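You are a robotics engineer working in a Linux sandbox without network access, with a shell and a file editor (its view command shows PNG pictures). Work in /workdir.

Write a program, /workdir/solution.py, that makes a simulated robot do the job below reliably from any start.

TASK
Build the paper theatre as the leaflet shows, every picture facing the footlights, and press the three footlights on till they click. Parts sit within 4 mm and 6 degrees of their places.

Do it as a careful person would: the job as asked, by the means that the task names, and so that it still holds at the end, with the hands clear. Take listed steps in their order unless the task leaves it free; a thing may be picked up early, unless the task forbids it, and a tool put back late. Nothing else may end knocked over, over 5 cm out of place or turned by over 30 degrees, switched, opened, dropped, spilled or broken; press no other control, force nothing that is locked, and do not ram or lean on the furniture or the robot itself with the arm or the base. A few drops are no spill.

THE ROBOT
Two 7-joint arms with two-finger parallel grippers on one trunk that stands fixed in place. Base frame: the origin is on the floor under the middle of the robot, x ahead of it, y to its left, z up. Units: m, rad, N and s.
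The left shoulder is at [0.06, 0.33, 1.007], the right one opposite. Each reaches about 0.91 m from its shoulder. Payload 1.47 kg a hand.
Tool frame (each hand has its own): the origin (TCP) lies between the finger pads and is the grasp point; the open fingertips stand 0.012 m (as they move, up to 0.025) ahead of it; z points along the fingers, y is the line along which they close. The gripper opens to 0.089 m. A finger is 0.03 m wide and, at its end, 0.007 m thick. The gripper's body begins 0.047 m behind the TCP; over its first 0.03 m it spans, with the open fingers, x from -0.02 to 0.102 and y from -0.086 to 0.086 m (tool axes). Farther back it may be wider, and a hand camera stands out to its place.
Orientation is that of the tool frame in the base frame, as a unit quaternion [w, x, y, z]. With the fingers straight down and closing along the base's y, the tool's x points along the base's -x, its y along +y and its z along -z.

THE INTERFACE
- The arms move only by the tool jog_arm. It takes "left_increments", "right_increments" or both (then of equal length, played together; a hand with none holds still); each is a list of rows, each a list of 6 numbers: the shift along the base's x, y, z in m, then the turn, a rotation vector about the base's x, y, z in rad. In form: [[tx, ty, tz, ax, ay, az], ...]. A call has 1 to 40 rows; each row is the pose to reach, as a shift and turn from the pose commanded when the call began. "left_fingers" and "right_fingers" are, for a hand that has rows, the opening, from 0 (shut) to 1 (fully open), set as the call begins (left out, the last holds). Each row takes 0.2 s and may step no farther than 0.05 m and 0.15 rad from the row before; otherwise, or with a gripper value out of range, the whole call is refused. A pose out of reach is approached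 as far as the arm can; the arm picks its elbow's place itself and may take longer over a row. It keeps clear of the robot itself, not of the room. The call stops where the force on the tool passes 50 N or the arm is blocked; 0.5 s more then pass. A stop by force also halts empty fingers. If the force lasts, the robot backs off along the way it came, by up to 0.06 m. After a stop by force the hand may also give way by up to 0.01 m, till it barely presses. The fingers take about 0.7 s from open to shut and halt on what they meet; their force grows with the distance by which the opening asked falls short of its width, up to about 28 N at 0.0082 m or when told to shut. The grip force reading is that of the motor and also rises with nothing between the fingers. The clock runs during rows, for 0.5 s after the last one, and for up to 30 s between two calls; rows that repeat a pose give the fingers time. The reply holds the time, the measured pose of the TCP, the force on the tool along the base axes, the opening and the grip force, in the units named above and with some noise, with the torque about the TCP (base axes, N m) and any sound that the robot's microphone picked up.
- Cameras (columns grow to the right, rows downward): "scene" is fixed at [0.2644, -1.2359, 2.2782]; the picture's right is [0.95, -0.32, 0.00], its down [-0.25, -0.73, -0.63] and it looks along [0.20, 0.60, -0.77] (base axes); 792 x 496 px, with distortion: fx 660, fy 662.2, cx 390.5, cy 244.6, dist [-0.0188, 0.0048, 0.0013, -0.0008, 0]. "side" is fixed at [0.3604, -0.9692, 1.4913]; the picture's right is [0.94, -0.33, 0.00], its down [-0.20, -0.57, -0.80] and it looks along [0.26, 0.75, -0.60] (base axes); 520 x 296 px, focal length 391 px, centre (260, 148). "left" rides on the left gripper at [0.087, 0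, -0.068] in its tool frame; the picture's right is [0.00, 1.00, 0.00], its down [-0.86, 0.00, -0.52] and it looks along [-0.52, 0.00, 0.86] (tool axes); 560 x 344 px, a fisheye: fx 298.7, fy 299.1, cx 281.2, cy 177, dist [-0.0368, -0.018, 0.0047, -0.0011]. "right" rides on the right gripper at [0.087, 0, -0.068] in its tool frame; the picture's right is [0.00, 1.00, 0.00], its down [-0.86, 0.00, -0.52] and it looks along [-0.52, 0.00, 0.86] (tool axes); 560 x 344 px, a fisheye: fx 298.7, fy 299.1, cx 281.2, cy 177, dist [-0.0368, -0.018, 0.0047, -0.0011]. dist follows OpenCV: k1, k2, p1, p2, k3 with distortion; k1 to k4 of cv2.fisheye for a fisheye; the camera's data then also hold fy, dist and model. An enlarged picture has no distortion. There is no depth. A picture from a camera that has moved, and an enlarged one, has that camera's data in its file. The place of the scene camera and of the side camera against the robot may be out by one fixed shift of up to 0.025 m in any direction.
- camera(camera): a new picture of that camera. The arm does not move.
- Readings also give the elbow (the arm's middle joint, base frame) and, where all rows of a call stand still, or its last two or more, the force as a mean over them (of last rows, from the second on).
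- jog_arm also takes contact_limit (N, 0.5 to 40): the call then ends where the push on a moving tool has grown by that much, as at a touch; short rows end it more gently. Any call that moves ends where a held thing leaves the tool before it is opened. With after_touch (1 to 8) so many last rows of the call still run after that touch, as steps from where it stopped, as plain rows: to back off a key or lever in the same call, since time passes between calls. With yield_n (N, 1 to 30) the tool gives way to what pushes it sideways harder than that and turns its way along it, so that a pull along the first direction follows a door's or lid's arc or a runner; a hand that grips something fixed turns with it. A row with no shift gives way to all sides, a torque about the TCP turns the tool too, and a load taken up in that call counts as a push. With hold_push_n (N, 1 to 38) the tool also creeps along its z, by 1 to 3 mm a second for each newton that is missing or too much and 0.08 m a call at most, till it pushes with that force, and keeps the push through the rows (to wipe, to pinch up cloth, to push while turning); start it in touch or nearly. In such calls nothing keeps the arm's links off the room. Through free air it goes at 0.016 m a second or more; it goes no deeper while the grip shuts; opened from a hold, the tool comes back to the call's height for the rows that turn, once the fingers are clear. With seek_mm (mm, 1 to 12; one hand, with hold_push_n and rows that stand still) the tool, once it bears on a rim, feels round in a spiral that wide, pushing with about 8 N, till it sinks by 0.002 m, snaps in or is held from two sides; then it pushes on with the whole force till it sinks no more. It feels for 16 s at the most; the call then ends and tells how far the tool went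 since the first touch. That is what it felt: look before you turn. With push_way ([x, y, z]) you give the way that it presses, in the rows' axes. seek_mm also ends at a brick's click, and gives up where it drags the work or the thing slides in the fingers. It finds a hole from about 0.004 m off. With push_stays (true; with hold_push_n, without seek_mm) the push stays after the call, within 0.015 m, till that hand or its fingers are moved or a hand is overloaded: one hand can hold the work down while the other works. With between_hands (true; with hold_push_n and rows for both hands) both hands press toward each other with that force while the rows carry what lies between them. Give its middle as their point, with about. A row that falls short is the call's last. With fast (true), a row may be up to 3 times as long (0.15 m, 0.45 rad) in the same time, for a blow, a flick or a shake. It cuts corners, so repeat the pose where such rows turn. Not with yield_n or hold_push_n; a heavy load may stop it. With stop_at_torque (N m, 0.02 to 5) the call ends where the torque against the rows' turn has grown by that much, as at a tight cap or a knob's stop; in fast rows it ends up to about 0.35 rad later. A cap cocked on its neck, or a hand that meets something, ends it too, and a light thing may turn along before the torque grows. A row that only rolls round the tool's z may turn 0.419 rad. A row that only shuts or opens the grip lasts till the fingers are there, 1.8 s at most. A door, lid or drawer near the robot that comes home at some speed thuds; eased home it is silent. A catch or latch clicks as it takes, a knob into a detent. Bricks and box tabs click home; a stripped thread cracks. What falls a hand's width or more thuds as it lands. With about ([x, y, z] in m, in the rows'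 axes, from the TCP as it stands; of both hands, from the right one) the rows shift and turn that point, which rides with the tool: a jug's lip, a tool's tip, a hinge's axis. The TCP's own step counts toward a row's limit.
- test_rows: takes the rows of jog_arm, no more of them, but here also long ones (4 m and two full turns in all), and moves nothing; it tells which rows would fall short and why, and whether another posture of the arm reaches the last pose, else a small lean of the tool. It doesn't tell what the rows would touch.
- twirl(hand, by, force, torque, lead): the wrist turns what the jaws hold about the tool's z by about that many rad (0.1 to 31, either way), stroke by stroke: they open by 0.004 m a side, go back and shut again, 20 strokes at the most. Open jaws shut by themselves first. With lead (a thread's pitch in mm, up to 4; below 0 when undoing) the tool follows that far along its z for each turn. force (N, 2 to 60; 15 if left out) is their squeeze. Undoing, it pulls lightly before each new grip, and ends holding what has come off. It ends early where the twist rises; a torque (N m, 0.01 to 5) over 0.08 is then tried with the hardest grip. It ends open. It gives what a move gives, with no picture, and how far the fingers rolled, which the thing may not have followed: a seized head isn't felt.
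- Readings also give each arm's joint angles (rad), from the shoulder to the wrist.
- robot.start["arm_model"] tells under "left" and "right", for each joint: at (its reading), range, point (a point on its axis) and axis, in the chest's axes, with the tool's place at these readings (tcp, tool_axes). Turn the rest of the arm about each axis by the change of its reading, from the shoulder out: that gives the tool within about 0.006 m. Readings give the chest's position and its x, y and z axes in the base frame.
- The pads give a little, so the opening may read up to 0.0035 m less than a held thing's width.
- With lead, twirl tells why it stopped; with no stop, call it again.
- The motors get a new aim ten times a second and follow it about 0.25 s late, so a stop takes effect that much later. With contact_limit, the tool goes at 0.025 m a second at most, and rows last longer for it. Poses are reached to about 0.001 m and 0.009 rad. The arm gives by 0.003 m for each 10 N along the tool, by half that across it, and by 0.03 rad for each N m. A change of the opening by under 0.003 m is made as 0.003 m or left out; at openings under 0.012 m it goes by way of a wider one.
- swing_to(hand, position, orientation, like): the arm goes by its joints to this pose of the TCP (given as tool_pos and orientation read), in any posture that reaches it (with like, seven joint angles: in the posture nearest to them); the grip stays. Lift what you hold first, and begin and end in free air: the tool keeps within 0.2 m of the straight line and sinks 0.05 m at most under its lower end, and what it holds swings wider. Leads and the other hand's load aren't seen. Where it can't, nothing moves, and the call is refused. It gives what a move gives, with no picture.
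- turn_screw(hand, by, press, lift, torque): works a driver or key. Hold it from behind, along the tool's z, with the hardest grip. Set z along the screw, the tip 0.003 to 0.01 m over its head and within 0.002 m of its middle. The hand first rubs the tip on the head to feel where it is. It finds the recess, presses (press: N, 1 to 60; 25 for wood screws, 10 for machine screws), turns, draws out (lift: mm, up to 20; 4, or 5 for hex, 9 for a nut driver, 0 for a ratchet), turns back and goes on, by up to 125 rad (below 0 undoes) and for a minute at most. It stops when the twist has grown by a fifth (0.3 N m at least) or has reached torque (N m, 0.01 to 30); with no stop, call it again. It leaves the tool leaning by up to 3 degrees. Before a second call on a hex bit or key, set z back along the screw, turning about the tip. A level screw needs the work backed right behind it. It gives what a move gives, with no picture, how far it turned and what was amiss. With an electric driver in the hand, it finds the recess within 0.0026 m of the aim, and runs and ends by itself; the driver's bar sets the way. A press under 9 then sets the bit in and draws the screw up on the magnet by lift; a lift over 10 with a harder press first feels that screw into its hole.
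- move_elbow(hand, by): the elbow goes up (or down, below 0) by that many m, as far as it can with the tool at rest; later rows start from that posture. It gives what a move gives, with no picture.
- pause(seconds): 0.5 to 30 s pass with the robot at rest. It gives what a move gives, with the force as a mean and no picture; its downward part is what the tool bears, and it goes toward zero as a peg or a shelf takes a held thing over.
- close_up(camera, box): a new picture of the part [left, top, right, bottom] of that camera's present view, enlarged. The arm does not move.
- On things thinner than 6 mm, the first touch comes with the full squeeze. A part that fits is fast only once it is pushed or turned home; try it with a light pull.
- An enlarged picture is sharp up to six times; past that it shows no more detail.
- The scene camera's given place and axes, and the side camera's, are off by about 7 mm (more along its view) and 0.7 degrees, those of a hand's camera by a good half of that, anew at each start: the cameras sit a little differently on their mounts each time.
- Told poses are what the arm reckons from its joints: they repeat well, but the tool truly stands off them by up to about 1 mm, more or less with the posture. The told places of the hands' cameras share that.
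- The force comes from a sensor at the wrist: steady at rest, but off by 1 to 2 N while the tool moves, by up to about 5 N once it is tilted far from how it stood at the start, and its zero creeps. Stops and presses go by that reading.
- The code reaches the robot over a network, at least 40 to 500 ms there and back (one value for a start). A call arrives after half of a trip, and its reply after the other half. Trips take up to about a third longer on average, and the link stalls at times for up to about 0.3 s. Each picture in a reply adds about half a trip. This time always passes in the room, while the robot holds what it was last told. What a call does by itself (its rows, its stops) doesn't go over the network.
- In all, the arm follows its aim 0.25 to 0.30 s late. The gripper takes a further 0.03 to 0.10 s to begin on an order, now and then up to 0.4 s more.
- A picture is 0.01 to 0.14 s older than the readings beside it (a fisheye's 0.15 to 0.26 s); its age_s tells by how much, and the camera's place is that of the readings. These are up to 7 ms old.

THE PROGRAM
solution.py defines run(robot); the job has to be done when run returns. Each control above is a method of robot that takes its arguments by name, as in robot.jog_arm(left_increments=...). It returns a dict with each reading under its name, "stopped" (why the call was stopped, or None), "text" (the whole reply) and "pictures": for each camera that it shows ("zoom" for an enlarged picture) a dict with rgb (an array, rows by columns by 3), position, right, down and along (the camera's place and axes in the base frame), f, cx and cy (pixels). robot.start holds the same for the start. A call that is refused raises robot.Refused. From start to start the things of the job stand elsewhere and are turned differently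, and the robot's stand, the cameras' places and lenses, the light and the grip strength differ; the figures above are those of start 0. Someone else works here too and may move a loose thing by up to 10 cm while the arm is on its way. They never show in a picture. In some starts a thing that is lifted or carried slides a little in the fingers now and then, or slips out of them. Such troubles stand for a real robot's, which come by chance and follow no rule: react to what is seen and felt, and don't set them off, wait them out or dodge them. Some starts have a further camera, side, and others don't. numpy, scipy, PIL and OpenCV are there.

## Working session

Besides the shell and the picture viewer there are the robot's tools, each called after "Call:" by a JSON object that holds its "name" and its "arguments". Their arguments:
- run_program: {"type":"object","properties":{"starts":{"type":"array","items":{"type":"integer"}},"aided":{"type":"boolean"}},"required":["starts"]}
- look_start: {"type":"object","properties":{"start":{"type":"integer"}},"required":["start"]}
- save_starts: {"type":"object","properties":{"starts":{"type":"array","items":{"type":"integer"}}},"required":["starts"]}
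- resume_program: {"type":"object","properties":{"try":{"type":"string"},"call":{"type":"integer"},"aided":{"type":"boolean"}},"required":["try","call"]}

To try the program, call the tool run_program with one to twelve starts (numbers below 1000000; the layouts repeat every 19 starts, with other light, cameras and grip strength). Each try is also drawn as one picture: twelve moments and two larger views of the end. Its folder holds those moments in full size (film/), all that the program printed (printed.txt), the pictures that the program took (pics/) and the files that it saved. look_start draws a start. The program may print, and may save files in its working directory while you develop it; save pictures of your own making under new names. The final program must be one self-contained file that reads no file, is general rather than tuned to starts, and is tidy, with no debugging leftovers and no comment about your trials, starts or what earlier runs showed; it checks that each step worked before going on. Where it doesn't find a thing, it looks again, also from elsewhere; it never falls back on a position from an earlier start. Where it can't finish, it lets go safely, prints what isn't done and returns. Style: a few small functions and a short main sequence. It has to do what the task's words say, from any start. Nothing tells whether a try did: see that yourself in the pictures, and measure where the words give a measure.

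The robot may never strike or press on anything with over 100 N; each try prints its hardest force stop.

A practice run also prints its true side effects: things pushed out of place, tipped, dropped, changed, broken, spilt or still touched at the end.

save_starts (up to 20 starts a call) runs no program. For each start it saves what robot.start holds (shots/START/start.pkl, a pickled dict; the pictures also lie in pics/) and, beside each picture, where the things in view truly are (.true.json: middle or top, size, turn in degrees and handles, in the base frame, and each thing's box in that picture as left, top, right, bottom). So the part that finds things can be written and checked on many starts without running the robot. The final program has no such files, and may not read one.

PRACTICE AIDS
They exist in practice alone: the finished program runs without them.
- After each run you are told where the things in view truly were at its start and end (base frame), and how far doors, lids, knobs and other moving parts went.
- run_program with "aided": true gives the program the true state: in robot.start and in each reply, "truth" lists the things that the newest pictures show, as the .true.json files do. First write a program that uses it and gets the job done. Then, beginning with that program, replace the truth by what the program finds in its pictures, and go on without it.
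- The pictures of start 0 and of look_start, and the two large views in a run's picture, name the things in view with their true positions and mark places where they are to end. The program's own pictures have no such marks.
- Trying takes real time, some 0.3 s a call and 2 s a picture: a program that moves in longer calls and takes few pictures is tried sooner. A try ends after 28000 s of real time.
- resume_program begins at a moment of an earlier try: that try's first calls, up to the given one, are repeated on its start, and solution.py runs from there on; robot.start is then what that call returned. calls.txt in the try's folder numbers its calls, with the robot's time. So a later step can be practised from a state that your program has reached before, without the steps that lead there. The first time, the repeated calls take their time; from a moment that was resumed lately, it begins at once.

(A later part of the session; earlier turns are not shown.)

```bash
cd /workdir && cat src/70_recover.py src/80_main.py src/90_debug.py
```

```text
    # parts that have slipped

    def ground(self, points):
        """The height of the board or of the table under each point."""
        heights = np.full(len(points), self.stage.place[2, 3] - 30.3)
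        for board in (self.stage, *self.racks.values()):
            over = (np.abs(apply(inv(board.place), points)[:, :2]) < board.size / 2).all(1)
            heights[over] = board.place[2, 3]
        return heights

    def others(self, part):
        return np.vstack([apply(other.place, other.points) for other in self.parts if other is not part])

    def obstacles(self, part):
        """Points of all that stands round a part and of the ground, in the part's frame."""
        points = apply(part.place, part.middle) + np.mgrid[-180:181:3, -180:181:3, :1].reshape(3, -1).T
        points[:, 2] = self.ground(points) - 1.5
        return apply(inv(part.place), np.vstack([points, self.others(part)]))

    def at_rest(self, part, place):
        """The place of a part, corrected by the ground that it must be lying on."""
        normal = place[:3, 1] * np.sign(place[2, 1])
        if normal[2] > np.cos(np.radians(6.5)):
            place = turned(place, apply(place, part.middle), turn_between(normal, (0, 0, 1)))
        points = apply(place, part.points)
        gap = np.percentile(points[:, 2] - self.ground(points), 1)
        return pose(z=-gap * (abs(gap) < 3)) @ place

    def possible(self, part, others, place):
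        """Whether a part can lie at a place: borne by the ground or other parts, and in neither."""
        points = apply(place, part.points)
        above, beside = points[:, 2] - self.ground(points), others.query(points)[0]
        return (above < -4).mean() < 0.08 and (beside < 4).mean() < 0.5 and min(*above, *beside) < 8

    def stands_in_rack(self, card):
        """Whether a card stands in its slot of the rack; views from two sides have to agree on it."""
        hand, home, places = self.hands[card.hand], card.board.place @ card.home, []
        for heading, slant in ((35, 48), (5, 56)):
            hand.aim(apply(home, card.middle), 370, heading, slant, gap=89)
            hand.rest()
            view = hand.look(np.vstack([apply(home, card.points + (k, 0, k)) for k in (-20, 20)]))
            score, seen = locate(view, card.sprite, home, 14, 16, card.sprite.grid()[..., 2] > 4)
            log('NOTE stands', round(score, 2), r6(inv(home) @ seen))
            places.append(seen)
            if score < 0.5 or max(apart(seen, places[0], card.middle)) > 4.5:
                return False
        card.lay(home if max(apart(seen, home, card.middle)) < 3.5 else seen)
        return True

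    def survey(self, hand, near):
        views = []
        for heading, slant in SURVEY:
            with suppress(Trouble):
                hand.aim(near, 370, heading, slant, gap=89)
            hand.rest()
            views.append(hand.look(near + box((-130, 130), (-150, 150), (0, 30))))
        hand.park()
        return views

    def seek(self, part):
        """Find a lost card: near where it last was, else on or round its rack or the stage."""
        others, stage, found = self.others(part), self.stage.place, []
        seat = stage @ pose(*part.slot)
        last = seat if apart(part.place, seat)[0] < 20 else at_height(part.place, stage[2, 3])
        for place in (last, self.racks[part.hand].place, stage, stage @ pose(y=150)):
            near = place[:3, 3]
            search = Search(part, self.survey(self.hands[part.hand], near), others)
            found.append(search.around(near, partial(self.possible, part, KDTree(others))))
            log('NOTE seek', round(found[-1][0], 2), [v.view.id for v in search.views], np.round(r6(found[-1][1])))
            if found[-1][0] > part.sure:
                break
        score, place = max(found, key=lambda each: each[0])
        if score < 0.7 * part.sure:
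            raise Trouble(f"the {part.name} was not found")
        part.lay(self.at_rest(part, place))

    def ways_to_take(self, hand, part):
        """The grips by which a hand can take a part from where it lies. Best are those from above,
        with the hand's camera not turned to its shoulder, and on edges not tried before. Where the
        arm is too short, a grip on the faces may lean a little."""
        place, others, grips = part.place, KDTree(self.others(part)), []
        for flaw, grip, width in all_grips(part):
            tool = place @ grip
            excess = max(0, hand.excess(tool))
            if tool[2, 2] < -0.3 and excess <= (55 if width < 5 else 0):
                tool = hand.within_reach(tool @ pose(z=FINGERTIP), pose(z=-FINGERTIP))
                facing = tool[:3, 0] @ unit(hand.shoulder - tool[:3, 3])
                tried = sum(abs(grip[:3, 1] @ each[:3, 1]) > 0.98 for each in part.tried if not part.is_solid(width))
                flaw += 30 * norm(tool[:2, 2]) + 60 * max(0, facing - 0.3) + 30 * tried + excess
                grips.append((flaw, inv(place) @ tool, width))
        for grip, width in free_grips(grips, self.obstacles(part)):
            if others.query(np.linspace(hand.wrist(place @ grip), hand.shoulder))[0].min() > ARM_RADIUS:
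                yield grip, width

    def take(self, hand, part):
        """Take a part from where it lies and lift it; False if this hand cannot get at it."""
        for grip, width in islice(self.ways_to_take(hand, part), 12):
            tool = part.place @ grip
            before = tool @ pose(z=-22)
            with suppress(Trouble):
                hand.swing(self.high(before, 90))
                if hand.reaches([self.high(before), before, tool]):
                    break
        else:
            hand.park()
            return False
        log('NOTE take', hand.name, np.round(r6(grip)), round(width), 'down', tool[2, 2].round(2))
        part.tried += (grip,)
        hand.move([self.high(before, 25)], pose(), gap=width + ROOM)
        if not hand.move([before], pose(), contact_limit=6):
            raise Trouble(f"the hand met something on its way to the {part.name}")
        hand.move([tool @ pose(z=1 if part.is_solid(width) else 6)], pose(), step=1.5, contact_limit=3)
        hand.shut(part, part.place, width)
        hand.move([pose(z=22) @ hand.tool], pose(), step=5)
        hand.move([self.high(hand.tool, 40 + part.height)], pose(), step=25)
        return True

    def meet(self, giver, wanted):
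        """Hold a part out in mid-air, turned to suit both arms, with the other hand before its grip."""
        taker = self.other(giver)
        turns = Rotation.random(3000, random_state=0).as_rotvec(degrees=True)
        places, comfort = poses(np.c_[0 * turns, turns]), 0
        for hand, grip in ((giver, giver.grip), (taker, wanted)):
            axes = (places @ grip)[:, :3]
            comfort += axes[..., 2] @ (0.9, -1.6 * hand.side, -1) + axes[..., 0] @ (0.5, 0, 0.2)
        middle = self.stage.place[0, 3] + 30, 0, self.high(pose(), 180)[2, 3]
        for place in places[np.argsort(-comfort)[:60:6]]:
            place = pose(*middle - apply(place, wanted[:3, 3])) @ place
            with suppress(Trouble):
                giver.swing(place @ giver.grip)
                taker.swing(place @ wanted @ pose(z=-120))
                log('NOTE over', taker.name, np.round(r6(wanted)), 'z', giver.tool[:3, 2].round(1), taker.tool[:3, 2].round(1))
                return
        raise Trouble("the hands cannot meet")

    def see_turned(self, hand, card):
        """Correct the grip on a card that is held by its edges, and so may have turned in the fingers."""
        pivot = hand.grip @ pose(z=fingertip(hand.gap) - 1.5)
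        search = Search(card, [hand.look()], hand_points(hand.tool, hand.gap))
        score, place = search.refine(hand.tool @ inv(hand.grip), 8, pivot, (1.5, 0.5, 0.5, 0.5, 2, 4))
        log('NOTE pivot', search.views[0].view.id, round(score, 2), r6(inv(hand.tool @ inv(hand.grip) @ pivot) @ place @ pivot))
        if score > 0.25:
            hand.grip = inv(place) @ hand.tool

    def hand_over(self, card):
        giver, taker = card.holder, self.other(card.holder)
        if not card.is_solid(giver.gap):
            self.see_turned(giver, card)
        wanted, gap = next_grip(card)
        self.meet(giver, wanted)
        if not giver.holds():
            raise Trouble(f"the {card.name} is no longer in the fingers")
        place = giver.tool @ inv(giver.grip)
        taker.move([place @ wanted @ pose(z=-40)], pose(), gap=gap)
        taker.move([place @ wanted], pose(), step=4, contact_limit=5)
        log('NOTE met', r6(inv(place @ wanted) @ taker.tool)[:3], gap)
        taker.shut(card, place, card.width)
        giver.fingers(giver.gap + ROOM)
        giver.move([giver.tool @ pose(z=-110)], pose(), step=20)
        giver.park()

    def take_stock(self, part):
        """After a trouble, note where the part last was, and see where the boards are."""
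        own, rack, holder = self.hands[part.hand], self.racks[part.hand], part.holder
        if holder is not None and not holder.holds():
            part.lay(holder.tool @ inv(holder.grip))
        self.hands_up()
        if part.holder is None:
            self.find(own, rack, rack.place[:3, 3])
        free = self.other(own) if part.holder is own else own
        for _ in range(3):
            free.aim(self.stage.place[:3, 3], 350, 15, 35, gap=89)
            if self.still_there(free, self.stage, 11):
                return free.park()
        raise Trouble("the stage was not found")

    def retrieve(self, card):
        """Get a card, from wherever it is, into its own hand by its own grip."""
        own, seat = self.hands[card.hand], self.stage.place @ pose(*card.slot)
        if card.holder is None:
            if apart(card.place, seat)[0] < 20:
                self.watch(own)
                with suppress(Trouble):
                    return self.check_seated(card, own)
            if card.home is not None and self.stands_in_rack(card):
                return self.pick(card)
            self.seek(card)
            if max(apart(card.place, seat, card.middle)) < 3:
                return self.seat(card, card.place)
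            if not any(self.take(hand, card) for hand in (own, self.other(own))):
                raise Trouble(f"no hand can get at the {card.name}")
        for _ in range(6):
            if card.well_held():
                own.swing(self.high(self.stage.place @ pose(-140 * own.side), 70) @ card.grip)
                return self.watch(self.other(own))
            self.hand_over(card)
        raise Trouble(f"the {card.name} could not be taken by its top")

    def yellow_spots(self, hand, near, others):
        """The yellowest spots on the ground round a point, apart from the other parts."""
        hand.aim(near, 370, 20, 10, gap=89)
        spots = near + np.mgrid[-130:130:2, -130:130:2, :1].reshape(3, -1).T
        spots[:, 2] = self.ground(spots)
        seen, shown = SoftView(hand.look(spots), others).at(spots.reshape(130, 130, 3) + (0, 0, 5))
        yellow = cv2.morphologyEx(np.maximum(seen[..., 1], 0.25), cv2.MORPH_TOPHAT, np.ones((11, 11)))
        yellow = cv2.GaussianBlur(shown * yellow ** 2, (0, 0), 3).ravel()
        yellow[KDTree(others).query(spots)[0] < 10] = 0
        while yellow.max() > 0.001:
            spot = spots[yellow.argmax()]
            yellow[norm(spots - spot, axis=1) < 25] = 0
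            yield spot

    def seek_light(self, light):
        """Find a footlight that stands near where it last was, or else near its pin."""
        hand = self.hands[light.hand]
        for place in (light.place, self.stage.place @ pose(*light.slot)):
            near = at_height(place, light.board.place[2, 3])[:3, 3]
            for spot in islice(self.yellow_spots(hand, near, self.others(light)), 4):
                hand.aim(spot, 370, 20, 0)
                hand.rest()
                seen = self.see_brass(light.sprite, pose(*spot, rz=yaw(self.stage.place)), 15)
                if seen is not None:
                    return light.lay(at_height(seen, self.ground([seen[:3, 3]])[0]))
        raise Trouble(f"the {light.name} was not found standing")

    def retrieve_light(self, light):
        """Get a footlight, from wherever it stands, into the hand by way of its place on the rack."""
        hand, home = self.hands[light.hand], light.board.place @ light.home
        if light.holder is None:
            self.seek_light(light)
            if apart(light.place, self.stage.place @ pose(*light.slot))[0] < 3:
                return self.seat(light, light.place)
            if apart(light.place, home)[0] > 10 and not self.take(hand, light):
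                raise Trouble(f"the hand cannot get at the {light.name}")
        if light.holder is hand:
            self.take_back(light, [self.high(home, 30)])
        self.pick_light(light)

    # the main sequence

    def hands_up(self):
        """Lift the hands clear. An empty one is parked, one that holds a part waits over its rack."""
        for hand in self.hands.values():
            if hand.tool[2, 3] < self.high(hand.tool, 100)[2, 3]:
                hand.move([self.high(hand.tool, 140)], pose(), step=25)
        for hand in sorted(self.hands.values(), key=Hand.holds):
            if hand.holds():
                hand.swing(self.high(self.racks[hand.name].place @ pose(y=-60), 170) @ from_above(hand.name))
            else:
                hand.park()

    def install(self, part):
        """Bring a part to its place. After a trouble, see how things stand and go on from there."""
        if isinstance(part, Card):
            pick, retrieve, put = self.pick, self.retrieve, self.put
        else:
            pick, retrieve, put = self.pick_light, self.retrieve_light, self.put_light
        for attempt in range(TRIES):
            try:
                if attempt:
                    self.take_stock(part)
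                    retrieve(part)
                else:
                    pick(part)
                if part.board is not self.stage:
                    put(part)
                return
            except (Trouble, self.robot.Refused) as trouble:
                print(f"Trouble with the {part.name}: {trouble}")
        raise Trouble(f"the {part.name} could not be put in")

    def let_go(self):
        """Set down on its rack whatever is still held, and take the hands clear."""
        self.hands_up()
        for hand in filter(Hand.holds, self.hands.values()):
            hand.move([at_height(hand.tool, self.stage.place[2, 3])], pose(), contact_limit=3)
            hand.fingers(hand.gap + ROOM)
            self.hands_up()


def build(job):
    for part in job.parts:
        if part.board is not job.stage:
            job.install(part)
    job.hands_up()
    if not job.straighten(next(part for part in job.parts if part.name == "crest")):
        raise Trouble("the pillars lean")


def run(robot):
    job = Job(robot)
    try:
        job.set_up()
        build(job)
        print("The theatre is built and its footlights are on.")
    except (Trouble, robot.Refused) as trouble:
        missing = ", ".join(part.name for part in job.parts if part.board is not job.stage)
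        print(f"Gave up: {trouble}. Not put in: {missing or 'none'}.")
    with suppress(Trouble, robot.Refused):
        job.let_go()




# ---- development hooks
import pickle as _pk, builtins as _b, time as _t, inspect as _in, traceback as _tb
_f = open('log.txt', 'w'); _n = [0]; _calls = [0]; _truth = [None]
def log(*a): _b.print(*a, file=_f, flush=True)
def print(*a): log('PRINT', *a); _b.print(*a)
def r6(m): return None if m is None else np.round(six(m), 2).tolist()
def _who(): return '/'.join(f.function for f in _in.stack(0)[2:8] if f.function not in ('move', 'play', '_play', 'run', '_run', '<listcomp>', '<lambda>', '<module>', 'main', '_run_code', '_run_module_as_main', 'build', 'attempt', 'install', '_install', 'set_up'))
_play0 = Hand.play
def _play(s, tools, gap=None, **o):
    ok = _play0(s, tools, gap, **o); r = s.reply; h = s.name
    e = np.r_[(s.tool - tools[-1])[:3, 3], six(s.tool @ inv(tools[-1]))[3:]]
    log(f"  #{_calls[0]} t{r['clock']} {h[0]} {_who()} n{len(tools)} at", np.round(s.tool[:3, 3], 1).tolist(), 'e', np.round(e, 1).tolist(), 'F', r[h + '_wrist_force'], 'gap', round(s.gap, 1), r[h + '_gripper_force'], 'q', np.round(r[h + '_joint angles'], 1).tolist(), (r['stopped'] or '')[:18])
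    text = ' | '.join(l for l in r['text'].split('\n') if l and 'as was asked' not in l and not l.startswith(('left_', 'right_', 'left joints', 'right joints', 'chest', 'clock', 'truth', 'stops so far')))
    if text: log('     TEXT', text[:400])
    return ok
Hand.play = _play
_look0 = Hand.look
def _look(s, points=None):
    v = _look0(s, points); _n[0] += 1; v.id = _n[0]
    p = dict(v.picture); p['rgb'] = cv2.imencode('.png', p['rgb'])[1]
    _pk.dump(dict(picture=p, camera=v.camera, hand=s.name, tool=s.tool, mount=s.mount, who=_who(), truth=_truth[0]), open(f'v{v.id}.pkl', 'wb'))
    log(f'  #{_calls[0]} view {v.id} {s.name[0]} {_who()}', v.rgb.shape[:2])
    return v
Hand.look = _look
_fit0 = fit
def fit(view, board, place, *a, **k):
    out = _fit0(view, board, place, *a, **k)
    log(f'   fit v{getattr(view, "id", 0)} {board.name}', 'from', r6(place), 'moved', None if out is None else r6(inv(place) @ out))
    return out
_match0 = match
def match(view, sprite, places, span, *a, **k):
    out = _match0(view, sprite, places, span, *a, **k)
    if 'sort' not in _who() and 'locate' not in _who(): log(f'   match v{getattr(view, "id", 0)} {_who()} {out[0]:.2f}', r6(out[1]), 'off', r6(inv(places[len(places) // 2]) @ out[1]))
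    return out
class _Spy:
    def __init__(s, r):
        s._r = r; s.start = r.start; s.Refused = r.Refused
        if 'FROM' in globals():
            s.start = {**_pk.load(open(f'/workdir/shots/{FROM}/start.pkl', 'rb')), **{k: v for k, v in r.start.items() if k != 'pictures'}}
    def __getattr__(s, n):
        def call(**k):
            try: r = getattr(s._r, n)(**k)
            except s.Refused as e: log('  REFUSED', n, _who(), str(e)[:200]); raise
            _calls[0] += 1; _truth[0] = r.get('truth') or _truth[0]
            if n == 'swing_to': log(f"  #{_calls[0]} swing {k['hand'][0]} {_who()} q", np.round(r[k['hand'] + '_joint angles'], 1).tolist(), r['stopped'] or '')
            return r
        return call
import copy as _cp
def checkpoint(s):
    boards = [s.stage, *s.racks.values(), s.beam]
    _pk.dump(dict(clear=s.clear, boards=[(b.place, b.holes) for b in boards], mounts={k: h.mount for k, h in s.hands.items()}, spots=[(boards.index(p.board), p.spot, getattr(p, 'tilt', None)) for p in s.parts]), open(f'ck{_calls[0]}.pkl', 'wb'))
_install0 = Job.install
def _install(s, part):
    log('=====', part.name, _calls[0]); checkpoint(s)
    return _install0(s, part)
Job.install = _install
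def restore(robot, path):
    job = Job(robot); d = _pk.load(open('/workdir/runs/' + path + '.pkl', 'rb')); _calls[0] = int(path.split('ck')[-1])
    boards = [job.stage, *job.racks.values(), job.beam]
    if 'first' in d:
        import glob; d0 = _pk.load(open(min(glob.glob('/workdir/runs/' + path.split('/')[0] + '/ck*.pkl'), key=lambda f: int(f.split('ck')[-1][:-4])), 'rb'))
        job.clear = d['job']['clear']; job.stage.__dict__.update(d['stage'])
        for k in job.hands: job.hands[k].__dict__.update(d['hands'][k]); job.racks[k].__dict__.update(d['racks'][k])
        for p in job.parts:
            if p.name not in d['parts']: p.board, p.spot = job.stage, pose(*p.slot)
            elif type(p) is Card: p.spot = pose(*d0['parts'][p.name]['source'])
        return job
    job.clear = d['clear']
    for b, (b.place, b.holes) in zip(boards, d['boards']): pass
    for k, h in job.hands.items(): h.mount = d['mounts'][k]
    for p, (k, p.spot, _) in zip(job.parts, d['spots']): p.board = boards[k]
    import glob; d0 = _pk.load(open(min(glob.glob('/workdir/runs/' + path.split('/')[0] + '/ck*.pkl'), key=lambda f: int(f.split('ck')[-1][:-4])), 'rb'))
    for p, (k, spot, _) in zip(job.parts, d0['spots']):
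        if type(p) is Card: p.home = spot
    return job
_run = run
def run(robot):
    t = _t.time()
    try: _run(_Spy(robot))
    except Exception: log(_tb.format_exc()); print(_tb.format_exc().split('\n')[-2])
    log('real', round(_t.time() - t), 'cpu', round(_t.process_time()))
```

```bash
cd /workdir && cat src/30_see.py src/35_seek.py
```

```text
# ------------------------------------------------------------------------------------------ seeing

CAMERA = pose(87, 0, -68, ry=-31.15) @ pose(rz=90)  # a hand's camera in its tool frame, as told
FINGER_SIDE = pose(x=15, ry=90)  # the plane of the fingers' sides that face the camera
FINGER_EDGES = np.array(  # their outer edges and ends in that plane, when they are wide open
    [row for s in (-1, 1) for k in np.linspace(0, 1, 6)
     for row in ((-8 * k, 51.9 * s, 0, 0, -s, 0), (-10.9, (47.5 + 2.5 * k) * s, 0, 1, 0, 0))])


class View:
    """A picture and the pose of the camera that took it."""

    def __init__(self, picture, camera):
        self.picture, self.camera = picture, camera
        self.rgb = cv2.GaussianBlur(picture["rgb"].astype(np.float32), (0, 0), 0.7)

    def pixels(self, points):
        lens = self.picture
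        local = apply(inv(self.camera), points)
        across, depth = local[..., :2], local[..., 2:]
        scale = 1 / np.maximum(depth, 1)
        if lens.get("model") == "fisheye":
            radius = norm(across, axis=-1, keepdims=True) + 1e-9
            angle = np.arctan2(radius, depth)
            scale = angle * np.polyval([*lens["dist"][::-1], 1], angle ** 2) / radius
        focal = lens["f"], lens.get("fy", lens["f"])
        return across * scale * focal + (lens["cx"] - 0.5, lens["cy"] - 0.5)

    def colours(self, points):
        """The colours seen at a grid of points; NaN where they lie outside the picture."""
        pixels = self.pixels(points).astype(np.float32)
        return cv2.remap(self.rgb, pixels, None, cv2.INTER_LINEAR, borderValue=(np.nan,) * 3)


def features(rgb):
    """What pictures are compared by: red against the table's green, yellow against blue, light."""
    red, green, blue = np.log(np.moveaxis(rgb, -1, 0) + 20)
    return np.dstack([0.5 * np.tanh((red - green + 0.05) / 0.15), green - blue, (red + green) / 2])


def match(view, sprite, places, span, mask=True):
    """The best score and place of a sprite, shifted in its plane by up to span from the places."""
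    margin = int(span / sprite.cell)
    grid, mask = sprite.grid(margin), (sprite.mask & mask).astype(np.uint8)
    sought, best = features(sprite.rgb) * sprite.weights, (-1.0, places[0])
    for place in places:
        seen = view.colours(apply(place, grid))
        seen[np.isnan(seen).any(2)] = COLOURS["grey"]
        scores = cv2.matchTemplate(features(seen) * sprite.weights, sought, cv2.TM_CCOEFF_NORMED, mask=mask)
        _, score, _, at = cv2.minMaxLoc(np.where(np.abs(scores) < 1, scores, 0))
        if score > best[0]:
            shift = sprite.plane[:3, :2] @ (np.subtract(at, margin) * sprite.cell)
            best = score, place @ pose(*shift)
    return best


def locate(view, sprite, place, span, roll, mask=True):
    """The score and place of an upright sprite within a shift of span and that roll of the place."""
    for step, span in ((roll / 4, span), (roll / 20, 2)):
        score, place = match(view, sprite, [place @ pose(ry=step * k) for k in range(-4, 5)], span, mask)
    return score, place


def edge_hits(view, edges, tint, place, reach):
    """The edge points that show within reach of this place: the points, their pixels, and the
    factors that turn a miss in pixels into mm across the edge."""
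    points, inward = edges[:, :3], edges[:, 3:]
    along = np.cross(inward, (0, 0, 1))
    offsets = np.arange(-reach - 0.6, reach + 0.61, 0.15)
    lines = points[:, None] + offsets[:, None] * inward[:, None]
    seen = np.mean([view.colours(apply(place, lines + k * along[:, None])) for k in (-1, 0, 1)], 0)
    shade = seen @ tint
    rise = np.nan_to_num(shade[:, 8:] - shade[:, :-8])
    peak, rows = rise[:, 1:-1].argmax(1) + 1, np.arange(len(edges))
    before, top, after = (rise[rows, peak + k] for k in (-1, 0, 1))
    sharp = (top > before) & (top > after) & (top > 1.5 + 0.1 * np.abs(shade[rows, peak + 8]))
    offset = offsets[peak + 4] + 0.075 * (before - after) / np.minimum(before - 2 * top + after, -1e-6)
    found = (points + offset[:, None] * inward)[sharp]
    pixels = view.pixels(apply(place, found))
    normal = (view.pixels(apply(place, found + along[sharp])) - pixels)[:, ::-1] * (1, -1)
    per_mm = ((view.pixels(apply(place, found + inward[sharp])) - pixels) * normal).sum(1)
    return edges[sharp], pixels, normal / per_mm[:, None]


def misses(view, place, hits):
    edges, pixels, factors = hits
    return ((view.pixels(apply(place, edges[:, :3])) - pixels) * factors).sum(1)


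def fit(view, board, place, free=(0, 1, 5)):
    """The board's place refined on its edges, or None if they are not near there. free names those
    of the six numbers of a pose that may change."""
    basis = np.eye(6)[list(free)]
    for reach in (12, 5, 2, 1):
        hits = edge_hits(view, board.edges(), board.tint, place, reach)
        if len(hits[0]) < 25:
            return None
        step = least_squares(lambda x: misses(view, place @ pose(*x @ basis), hits),
                             np.zeros(len(free)), loss="cauchy", f_scale=reach / 6)
        place = place @ pose(*step.x @ basis)
    enough = np.abs(hits[0][np.abs(step.fun) < 0.8, 3:5]).sum(0) >= board.size[::-1] / 10
    return place if enough.all() else None


def solve_mount(sightings):
    """A camera's pose on its mount and the stage's place, from pairs of a view and the place that
    the stage seemed to have in it. The open fingers, seen in each view, steady the result."""
    guess = pose(*sightings[0][1][:3, 3], rz=yaw(sightings[0][1]))
    spread, fingers = (0.4, 0.4, 0.4, 0.1, 0.1, 0.03), []

    def finger_place(view, x):
        return view.camera @ inv(CAMERA @ pose(*x[:6])) @ FINGER_SIDE

    def all_misses(x):
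        mount, place = pose(*x[:6]), guess @ pose(*x[6:9], rz=x[9])
        return np.concatenate(
            [six(inv(place) @ view.camera @ mount @ inv(view.camera) @ seen) / spread for view, seen in sightings]
            + [0.75 * misses(view, finger_place(view, x), hits) for view, hits in fingers])

    x = least_squares(all_misses, np.zeros(10)).x
    for reach in (3, 1.5):
        fingers = [(view, edge_hits(view, FINGER_EDGES, (-1, -1, -1), finger_place(view, x), reach))
                   for view, _ in sightings]
        x = least_squares(all_misses, x, loss="soft_l1").x
    return pose(*x[:6]), guess @ pose(*x[6:9], rz=x[9])


# --------------------------------------------------------------------- seeing a part that lies anyhow

CELL = 2  # the step at which a part's sides are compared with pictures


def soften(rgb):
    """A picture's features and the strength of its edges, blurred so that a near miss still counts."""
    rise = np.hypot(*np.gradient(np.log(rgb + 20), axis=(0, 1))).max(2)
    return cv2.GaussianBlur(np.dstack([features(rgb), rise ** 2 / (rise ** 2 + 0.04 ** 2)]), (0, 0), 1.6)


class SoftView:
    """A softened view that knows how far off the other parts are, which may hide the one sought."""

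    def __init__(self, view, others):
        self.view, self.eye, self.soft = view, view.camera[:3, 3], soften(view.rgb)
        self.depth = np.full(view.rgb.shape[:2], 1e4, np.float32)
        pixels = view.pixels(others).round().astype(int)[:, ::-1].clip(0, np.subtract(self.depth.shape, 1))
        np.minimum.at(self.depth, tuple(pixels.T), norm(others - self.eye, axis=1))
        self.depth = cv2.morphologyEx(self.depth, cv2.MORPH_OPEN, np.ones((9, 9)))

    def at(self, points):
        """What is seen toward each point of a grid, and whether the point itself is in sight."""
        pixels = self.view.pixels(points).astype(np.float32)
        seen = cv2.remap(self.soft, pixels, None, cv2.INTER_LINEAR, borderMode=cv2.BORDER_REPLICATE)
        return seen, cv2.remap(self.depth, pixels, None, cv2.INTER_NEAREST) > norm(points - self.eye, axis=2)


class Side:
    """One side of a part, as it would look in a softened picture. A printed side is told by its
    print; a blank one by its outline and its even colour."""

    def __init__(self, shapes, plane):
        self.blank = len({colour for colour, _ in shapes} - {"slot"}) == 1
        self.weights = np.float32((0, 0, 0.5, 1) if self.blank else (1.5, 1.5, 1, 0.3))
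        sprite = Sprite(shapes, CELL / 4, plane, border=2.5)
        self.frame = plane @ pose(*(sprite.low + sprite.high) / 2)
        self.grid, inside = sprite.grid()[::4, ::4], np.uint8(sprite.mask)
        self.mask = (cv2.dilate(inside, np.ones((5, 5))) if self.blank else inside)[::4, ::4] > 0
        self.core = cv2.erode(inside, np.ones((11, 11)))[::4, ::4][self.mask] > 0
        if not self.blank:
            sprite.rgb[~sprite.mask] = COLOURS["grey"]
        self.look = soften(cv2.GaussianBlur(sprite.rgb, (0, 0), 0.7))[::4, ::4]

    def likeness(self, view, places):
        """How much the view looks like this side at each of the places, and how well it sees it."""
        seen, shown = view.at(self.grid[self.mask] @ places[:, :3, :3].swapaxes(1, 2) + places[:, None, :3, 3])
        look, share = self.look[self.mask], shown / (shown.sum(1, keepdims=True) + 1e-3)
        if self.blank:
            stains = norm((seen - look)[..., :2] - (0.02, -0.04), axis=2) * share
            off_colour = 0.08 + 3 * np.maximum(0, stains[:, self.core].sum(1) / self.core.mean() - 0.04)
        else:
            off_colour = np.maximum(0, norm((share[:, None] @ (seen - look))[:, 0, :2], axis=1) - 0.15)
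        seen, look = ((each - share[:, None] @ each) * self.weights for each in (seen, look))
        both, spread, own = (np.einsum("ijk,ijk,ij->i", a, b, share) for a, b in ((seen, look), (seen, seen), (look, look)))
        eye = (inv(places @ self.frame) @ (*view.eye, 1))[:, :3]
        squarely = np.clip(eye[:, 2] / norm(eye, axis=1) - 0.2, 0, 0.5)
        return both / np.sqrt((spread + 0.01) * (own + 0.001)) - off_colour, squarely * shown.mean(1) ** 1.5

    def sightings(self, view, near):
        """For each way that this side may be turned: its best score in the view, and the two places
        of the part that look like this from the camera. Their distance from it is left open."""
        size = 160
        screen = pose(*near, *turn_between((0, 0, 1), view.eye - near))
        y, x = CELL * (np.mgrid[:size, :size] - size // 2)
        spots = apply(screen, np.dstack([x, y, 0 * x]))
        seen = np.moveaxis(view.at(spots)[0] * self.weights, 2, 0)
        seen = rfft2([*seen, (seen ** 2).sum(0)])
        tilts = [(0, 0), *[(a, 38) for a in range(0, 180, 45)], *[(a, 58) for a in range(0, 180, 30)]]
        for axis, tilt in tilts:
            for spin in np.arange(0, 360, 420 / max(self.mask.shape)):
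                twins = [pose(rz=axis) @ pose(rx=angle) @ pose(rz=spin) for angle in (tilt, -tilt)]
                corner = apply(twins[0] @ inv(self.frame), self.grid[0, 0])[:2]
                warp = np.c_[twins[0][:2, :2], corner / CELL + size // 2], (size, size)
                mask = cv2.warpAffine(np.float32(self.mask), *warp).round()
                look = cv2.warpAffine(self.look * self.weights, *warp)
                look = np.moveaxis(look - look[mask > 0].mean(0), 2, 0) * mask
                *sums, squares = irfft2(seen * rfft2(mask).conj())
                spread = np.sqrt(squares - np.square(sums).sum(0) / mask.sum() + 0.01 * mask.sum())
                scores = irfft2((seen[:4] * rfft2(look).conj()).sum(0)) / spread / norm(look)
                _, score, _, at = cv2.minMaxLoc(fftshift(scores))
                there = turned(screen, view.eye, turn_between(near - view.eye, spots[at[::-1]] - view.eye))
                yield score, there[:3, 3], [there @ twin @ inv(self.frame) for twin in twins]


class Search:
    """Finds the whole pose of a part from several views of it."""

    def __init__(self, part, views, others):
        self.part, self.views = part, [SoftView(view, others) for view in views]
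        self.sides = [Side(*side) for side in part.sides()]
        self.random = np.random.default_rng(0)

    def scores(self, places):
        total, weights = np.zeros(len(places)), 0.12
        for view in self.views:
            for side in self.sides:
                if (inv(places @ side.frame) @ (*view.eye, 1))[:, 2].max() > 30:
                    score, weight = side.likeness(view, places)
                    total, weights = total + score * weight, weights + weight
        return total / weights

    def best(self, places):
        return places[self.scores(np.array(places)).argmax()]

    def refine(self, place, rounds, frame=None, spread=(2, 2, 2, 6, 6, 6)):
        """The best score and place nearby, by drawing ever closer round the best of random tries.
        They spread along and about the axes of a frame, given in the part's own."""
        frame = pose(*self.part.middle) if frame is None else frame
        mean, scatter = np.zeros(6), np.diag(np.square(spread))
        for _ in range(rounds):
            steps = np.vstack([mean, self.random.multivariate_normal(mean, scatter, 35)])
            places = place @ frame @ poses(steps) @ inv(frame)
            scores = self.scores(places)
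            best = np.argsort(-scores)[:7]
            scatter = 0.6 * scatter + 0.4 * (steps[best] - mean).T @ (steps[best] - mean) / len(best)
            mean = steps[best].mean(0)
        return scores[best[0]], places[best[0]]

    def guesses(self, view, near):
        """Rough places from one view, each at the distance that suits all views best."""
        for side in self.sides[:2]:
            spots = []
            for _, spot, twins in sorted(side.sightings(view, near), key=lambda each: -each[0]):
                if len(spots) < 8 and sum(norm(spot - other) < 20 for other in spots) < 2:
                    spots.append(spot)
                    ray = spot - view.eye
                    shifts = [ray * (near[2] + z - spot[2]) / ray[2] for z in range(-32, 80, 2)]
                    for place in twins:
                        yield self.best([pose(*shift) @ place for shift in shifts])

    def around(self, near, possible):
        """The best score and place near a point, of those places that are possible."""
        def best_of(places, rounds, count):
            found = [self.refine(place, rounds) for place in places]
            return [place for _, place in sorted(found, key=lambda each: -each[0] - possible(each[1]))[:count]]

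        places = [place for view in self.views for place in self.guesses(view, near)]
        places = best_of(best_of(places, 4, 20), 8, 3)
        place, = best_of([place @ pose(k * self.part.period) for place in places for k in (-1, 0, 1)], 14, 1)
        return self.scores(place[None])[0] * possible(place), place
```

```bash
cd /workdir && cat src/20_art.py
```

```text
# ----------------------------------------------------------------------------------------- the kit

LONG_SLOTS = [(0, 68), (0, 95)]  # the backdrop's, in the stage and in the rack
FINGERTIP = 24.6  # how far the shut fingers reach beyond the tool's origin

COLOURS = dict(card=(172, 158, 132), leaf=(70, 92, 46), fir=(38, 68, 46), bark=(86, 54, 34),
               rust=(146, 78, 30), gold=(156, 118, 42), red=(126, 34, 36), blue=(56, 76, 104),
               grey=(116, 110, 106), night=(32, 42, 76), hill=(52, 72, 70), white=(215, 210, 200),
               table=(100, 125, 113), beech=(212, 160, 98), walnut=(104, 76, 66),
               birch=(226, 202, 160), slot=(50, 32, 18))

# Each picture is a list of "colour x,z x,z ..." shapes, painted in turn; the first is the outline.
# Two pairs are an ellipse (middle, radii). A "*" adds the mirror image of the points before it.
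PICTURES = {
    "backdrop": """night 88,0 88,124 *; blue 88,0 88,84 *; hill 88,0 88,50 *; fir 88,0 88,33 *;
        card 19.5,98 12,12""",
    "pine": """card 20,0 17,9 22,16 19,26 20,33 17,43 18,49 14,64 11,77 1,114 *; bark 3,5 3,20 *;
        leaf 19,0 14,5 5,7 *; fir 3,18 21,17 13,33 19,33 12,49 17,49 10,63 13,63 8,76 10,76 0,112 *""",
    "oak": """card -20,0 21,0 19,6 1,11 -1,17 -1,52 13,71 22,74 27,84 22,107 12,112 -5,113 -16,109
        -20,99 -22,80 -20,71 -14,66 -13,14; bark -16,4 -12,17 -13,68 -3,68 -3,60 8,73 12,73 -3,53
        -3,17 1,6; leaf 19,0 14,5 5,7 *; rust -6,80 15,13; gold -5,99 14,13; rust 13,85 13,12;
        rust 11,100 11,10""",
    "pillar": """card -16,0 16,0 16,20 13,25 17,41 15,53 24,82 31,123 7,123 7,130 4,132 -4,132 -7,130
        -7,123 -16,123; red 10,19 10,123 29,123 22,82 13,52 16,40; gold 15,0 15,18 *;
        gold 15,113 15,123 *""",
    "cottage": """card -23,0 23,0 23,25 29,30 19,48 19,58 10,58 7,53 -16,53 -29,30 -23,25;
        red 27,30 15,51 *; bark 11,51 17,48 17,57 11,57; blue 5,0 5,21 *; gold -14,17 4,5;
        gold 14,17 4,5""",
    "deer": """card -23,0 23,0 18,9 17,22 20,35 14,39 -5,40 -9,46 -4,58 -8,65 -22,65 -25,46 -18,37
        -16,9; leaf 22,0 16,5 5,7 *; rust 1,29 17,8; rust -15,32 -16,45 -10,47 -6,35; rust -16,47 7,4;
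        rust -13,4 -11,24 -4,24 -4,4 -7,4 -8,22 -10,4; rust 7,4 7,24 14,24 16,4 13,4 11,22 10,4""",
    "fern": """card 21,0 18,8 23,25 15,33 1,35 *; leaf 19,0 10,7 17,13 22,25 19,25 8,14 13,31 10,32
        3,16 2,33 *""",
    "fox": """card -20,0 20,0 14,9 14,24 20,29 12,35 10,42 -1,42 -4,30 -9,26 -16,30 -19,24 -16,8;
        leaf 18,0 14,5 5,7 *; rust 2,14 9,12; rust -10,14 7,10; rust -1,25 0,41 4,35 8,41 10,34 19,29
        8,25; card 6,18 3,7; card -14,24 3,3""",
    "toadstool": """card 16,0 12,9 15,18 14,25 8,31 1,33 *; leaf 15,0 11,5 4,7 *; card 3,2 3,18 *;
        red 14,18 12,25 7,30 1,32 *""",
    "hare": """card -17,0 17,0 15,15 8,21 2,24 1,40 -10,40 -12,28 -15,21 -12,12; leaf 15,0 11,5 4,7 *;
        grey 3,11 10,8; grey -7,20 6,5; grey -7,31 2,7; grey -2,31 2,7""",
    "crest": """gold 43,0 38,8 26,14 16,17 13,24 8,29 1,31 *; red 0,15 10,10;
        card 0,11 4,9 3,14 7,17 2,18 0,22 *""",
    "footlight": "birch 0,0 10,10; gold 0,0 7.5,7.5; white 0,0.3 5.7,5.7",
    "pin": "birch 0,0 3.4,3.4; gold 0,0 1.9,2",
}


class Sprite:
    """A flat picture of a thing, to be sought in the cameras' pictures."""

    def __init__(self, shapes, cell, plane, weights=(1, 1, 1), border=0):
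        self.cell, self.plane, self.weights = cell, plane, np.float32(weights)
        corners = np.vstack([points for _, points in shapes])
        self.low, self.high = corners.min(0) - border, corners.max(0) + border
        self.size = np.ceil((self.high - self.low) / cell).astype(int)
        canvas = np.full((*4 * self.size[::-1], 4), (*COLOURS["slot"], 0), np.uint8)
        for colour, points in shapes:
            pixels = np.round(((points - self.low) * 4 / cell - 0.5) * 16).astype(np.int32)
            cv2.fillPoly(canvas, [pixels], COLOURS[colour] + (255,), shift=4)
        small = cv2.resize(canvas, tuple(self.size), interpolation=cv2.INTER_AREA)
        self.rgb, self.mask = small[..., :3].astype(np.float32), small[..., 3] == 255

    def grid(self, margin=0):
        """The middles of the cells in the thing's frame, with so many more cells all round."""
        x, y = np.meshgrid(*[np.arange(-margin, n + margin) + 0.5 for n in self.size])
        return apply(self.plane, self.cell * np.dstack([x, y, 0 * x]) + (*self.low, 0))


def shapes_of(text, mirrored=False):
    shapes = []
    for shape in text.split(";"):
        colour, *words = shape.split()
        points = np.array([word.split(",") for word in words if word != "*"], float)
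        if words[-1] == "*":
            points = np.vstack([points, points[::-1] * (-1, 1)])
        elif len(points) == 2:
            angles = np.radians(np.arange(0, 360, 15))
            points = points[0] + points[1] * np.c_[np.cos(angles), np.sin(angles)]
        shapes.append((colour, points * (-1 if mirrored else 1, 1)))
    return shapes


def rectangle(x, y, width, depth):
    return (x, y) + np.array([(-1, -1), (1, -1), (1, 1), (-1, 1)]) * (width / 2, depth / 2)


def edges_of(corners, z, spacing=4):
    """Points along a level outline, each followed by the direction to the left of the outline."""
    rows = []
    for a, b in zip(corners, np.roll(corners, -1, 0)):
        count = int(norm(b - a) / spacing) + 1
        x, y = unit(b - a)
        rows += [(*a + (b - a) * (i + 0.5) / count, z, -y, x, 0) for i in range(count)]
    return np.array(rows)


class Board:
    """A block with slots; its frame lies in the middle of its top."""

    def __init__(self, name, colour, size, slots, full=False, tint=(1, -0.5, 0), ground="table"):
        self.name, self.size, self.slots = name, np.array(size), slots
        self.tint = tint  # the mix of red, green and blue in which its top stands out
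        self.corners = np.c_[rectangle(0, 0, *size), np.zeros(4)]
        self.holes = {slot: rectangle(*slot, 90.8 if slot in LONG_SLOTS else 24.8, 3.4)
                      for slot in slots if not full}
        border = 44 if ground == "table" else 16
        shapes = [(ground, rectangle(0, 0, *self.size + border)), (colour, rectangle(0, 0, *size))]
        self.sprite = Sprite(shapes + [("slot", hole) for hole in self.holes.values()], 3, pose())
        self.outline = edges_of(self.corners[:, :2], 0)
        if full:  # the tall cards hide its back
            self.sprite.mask &= self.sprite.grid()[..., 1] < 70
            self.outline = self.outline[self.outline[:, 1] < 110]
        self.place = None

    def edges(self):
        return np.vstack([self.outline, *[edges_of(hole[::-1], -1.2) for hole in self.holes.values()]])


class Part:
    """A piece to be put in. It stands at its spot on a board: first its rack, at last the stage."""
    board = spot = home = holder = None
    tried = ()  # the grips by which it was taken up after it had been lost

    @property
    def place(self):
        return self.board.place @ self.spot

    def lay(self, place):
        """Note that it is at this place, and in no hand."""
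        self.spot, self.holder = inv(self.board.place) @ place, None

    def well_held(self):
        """Whether it is in its own hand, by about its own grip."""
        return self.holder.name == self.hand and max(apart(self.holder.grip, self.grip)) < 8

    def is_solid(self, width):
        """Whether it bears a hard grip where it is this wide: on its faces, not from edge to edge."""
        return width < self.width + 5


class Card(Part):
    """A cut-out; its frame lies where its tab begins."""
    width, depth = 3, 14  # its thickness, and how far it goes in
    period = 0  # the length after which its print repeats
    sure = 0.56  # the score at which a search for it ends
    sway = pose()  # how far leaning pillars have taken its seat out of place

    def __init__(self, name, hand, slot, fingertip, lean, pitch=0.0):
        self.name, self.hand, self.slot = name, hand, slot
        self.sprite = sprite = Sprite(self.shapes(), 0.5, pose(y=-self.width / 2, rx=90))
        self.height, self.tip = sprite.high[1], fingertip[1]
        self.grip = pose(fingertip[0], 0, self.tip, ry=lean) @ from_above(hand)
        self.tilt = pose(z=-2, rx=pitch) @ pose(z=2)  # how it is held as it goes in
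        self.drop = max(0, 12 - 23 / max(pitch, 1))  # how far a pitched card slides by itself
        inside = sprite.grid()[::8, ::8][sprite.mask[::8, ::8]]
        front = np.vstack([inside, apply(sprite.plane, edges_of(self.shapes()[1][1], 0, 2)[:, :3]),
                           apply(sprite.plane, edges_of(self.shapes()[0][1], 0, 2)[:, :3])])
        self.points, self.middle = np.vstack([front, front * (1, -1, 1)]), inside.mean(0) * (1, 0, 1)

    def shapes(self):
        tab = 45 if self.slot in LONG_SLOTS else 12
        text = f"card {tab - 2},-14 {tab},-12 {tab},0 *;" + PICTURES[self.name.split()[-1]]
        return shapes_of(text, self.name.startswith("right"))

    def sides(self):
        """The shapes that each side shows, and its plane."""
        blank = [("card", points * (-1, 1)) for _, points in self.shapes()]
        return [(self.shapes(), self.sprite.plane), (blank, pose(rz=180) @ self.sprite.plane)]


class Beam(Card):
    """The beam is carried like a card; its frame lies in its underside."""
    width, depth, period, sure, spot = 16, 9, 22.6, 0.32, pose(0, 35)

    def shapes(self):
        x = np.linspace(-113, 113, 161)
        swags = np.c_[x, 15.3 - 9.9 * np.abs(np.sin(np.pi * x / self.period))]
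        dots = "".join(f"; card {self.period * (k + 0.5)},13.5 1.5,1.5" for k in range(-5, 5))
        bands = "red 114,0 114,20 *; gold 113,1.4 113,2.9 *; gold 113,17.1 113,18.6 *"
        return shapes_of(bands + dots) + [("gold", np.vstack([swags + (0, 0.6), swags[::-1] - (0, 0.6)]))]

    def sides(self):
        top = shapes_of("red 114,-8 114,8 *") + [("slot", rectangle(0, 0, 24.8, 3.4))]
        bottom = top[:1] + [("slot", rectangle(x, 0, 16, 4)) for x in (-94, 94)]
        return [(self.shapes(), self.sprite.plane), (top, pose(z=20)), (bottom, pose(rx=180)),
                (self.shapes()[:1], pose(rz=180) @ self.sprite.plane)]


def from_above(hand):
    """The tool with its shut fingertips at the origin, closing along y, its camera inward."""
    return pose(z=FINGERTIP) @ (pose(rx=180) if hand == "left" else pose(ry=180))


class Footlight(Part):
    """It is held by the fingers' lower corners, from the front, so that the hand stays clear of the
    beam and its camera looks straight down on it."""
    hand, width, height, tip = "right", 15, 21, 8.7
    grip = pose(z=tip, rz=-90) @ pose(ry=52) @ pose(-10.5, 0, -4) @ from_above(hand)
    sprite = Sprite(shapes_of(PICTURES["footlight"]), 0.15, pose(z=10), weights=(0, 1, 0))
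    pin = Sprite(shapes_of(PICTURES["pin"]), 0.1, pose(z=3), weights=(0, 1, 0))
    points, middle = box((-7, 0, 7), (-7, 0, 7), (3, 10, 19)), (0, 0, 10)

    def __init__(self, name, x):
        self.name, self.slot = name, (x, -68)
        self.spot = self.home = pose(x, -88)


def unpack():
    """The stage, each hand's rack, the beam's top, and the parts in the leaflet's order."""
    stage = Board("stage", "beech", (230, 164), [
        (0, 68), (-60, 42), (-5, 42), (60, 42), (-72, 16), (26, 16), (72, 16), (-60, -10),
        (-14, -10), (60, -10), (-94, -36), (-38, -36), (30, -36), (94, -36)])
    racks = {
        "left": Board("dark rack", "walnut", (250, 240), [
            (0, 95), (-75, 35), (-5, 35), (75, 35), (-75, -30), (0, -30), (75, -30), (-75, -85),
            (30, -85)], full=True, tint=(1, -1.3, 0)),
        "right": Board("pale rack", "birch", (250, 240), [
            (-65, 95), (10, 95), (80, 95), (-70, -30), (0, -30), (70, -30)], full=True)}
    # Each grip leans so that the hand passes the card's neighbours in the rack and on the stage.
    parts = [Card("backdrop", "left", (0, 68), (0, 108), -40, pitch=-0.7),
             Card("cottage", "right", (-5, 42), (4, 41), 0, pitch=15),
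             Card("left pine", "left", (-60, 42), (0, 90), -20),
             Card("right pine", "right", (60, 42), (0, 90), -15),
             Card("deer", "left", (26, 16), (-10, 50), -20, pitch=4.5),
             Card("right oak", "left", (72, 16), (0, 98), -42),
             Card("left oak", "right", (-72, 16), (0, 96), 0),
             Card("fox", "left", (-14, -10), (4, 29), -10),
             Card("left fern", "left", (-60, -10), (-8, 22), -47, pitch=3),
             Card("right fern", "right", (60, -10), (8, 22), 45, pitch=3),
             Card("toadstool", "right", (-38, -36), (0, 20), 15),
             Card("hare", "left", (30, -36), (-1, 26), -22),
             Card("left pillar", "left", (-94, -36), (3, 108), -20),
             Card("right pillar", "right", (94, -36), (-3, 108), 0),
             Beam("beam", "right", (0, -36, 123), (0, 5), 0),
             Card("crest", "left", (0, -36, 143), (0, 17), -30),
             Footlight("left footlight", -55),
             Footlight("middle footlight", 0),
             Footlight("right footlight", 55)]
    beam = Board("beam", "red", (228, 16), [(0, 0)], tint=(1, -1.3, 0), ground="birch")
    for part in parts:
        part.board = racks[part.hand]
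    return stage, racks, beam, parts
```

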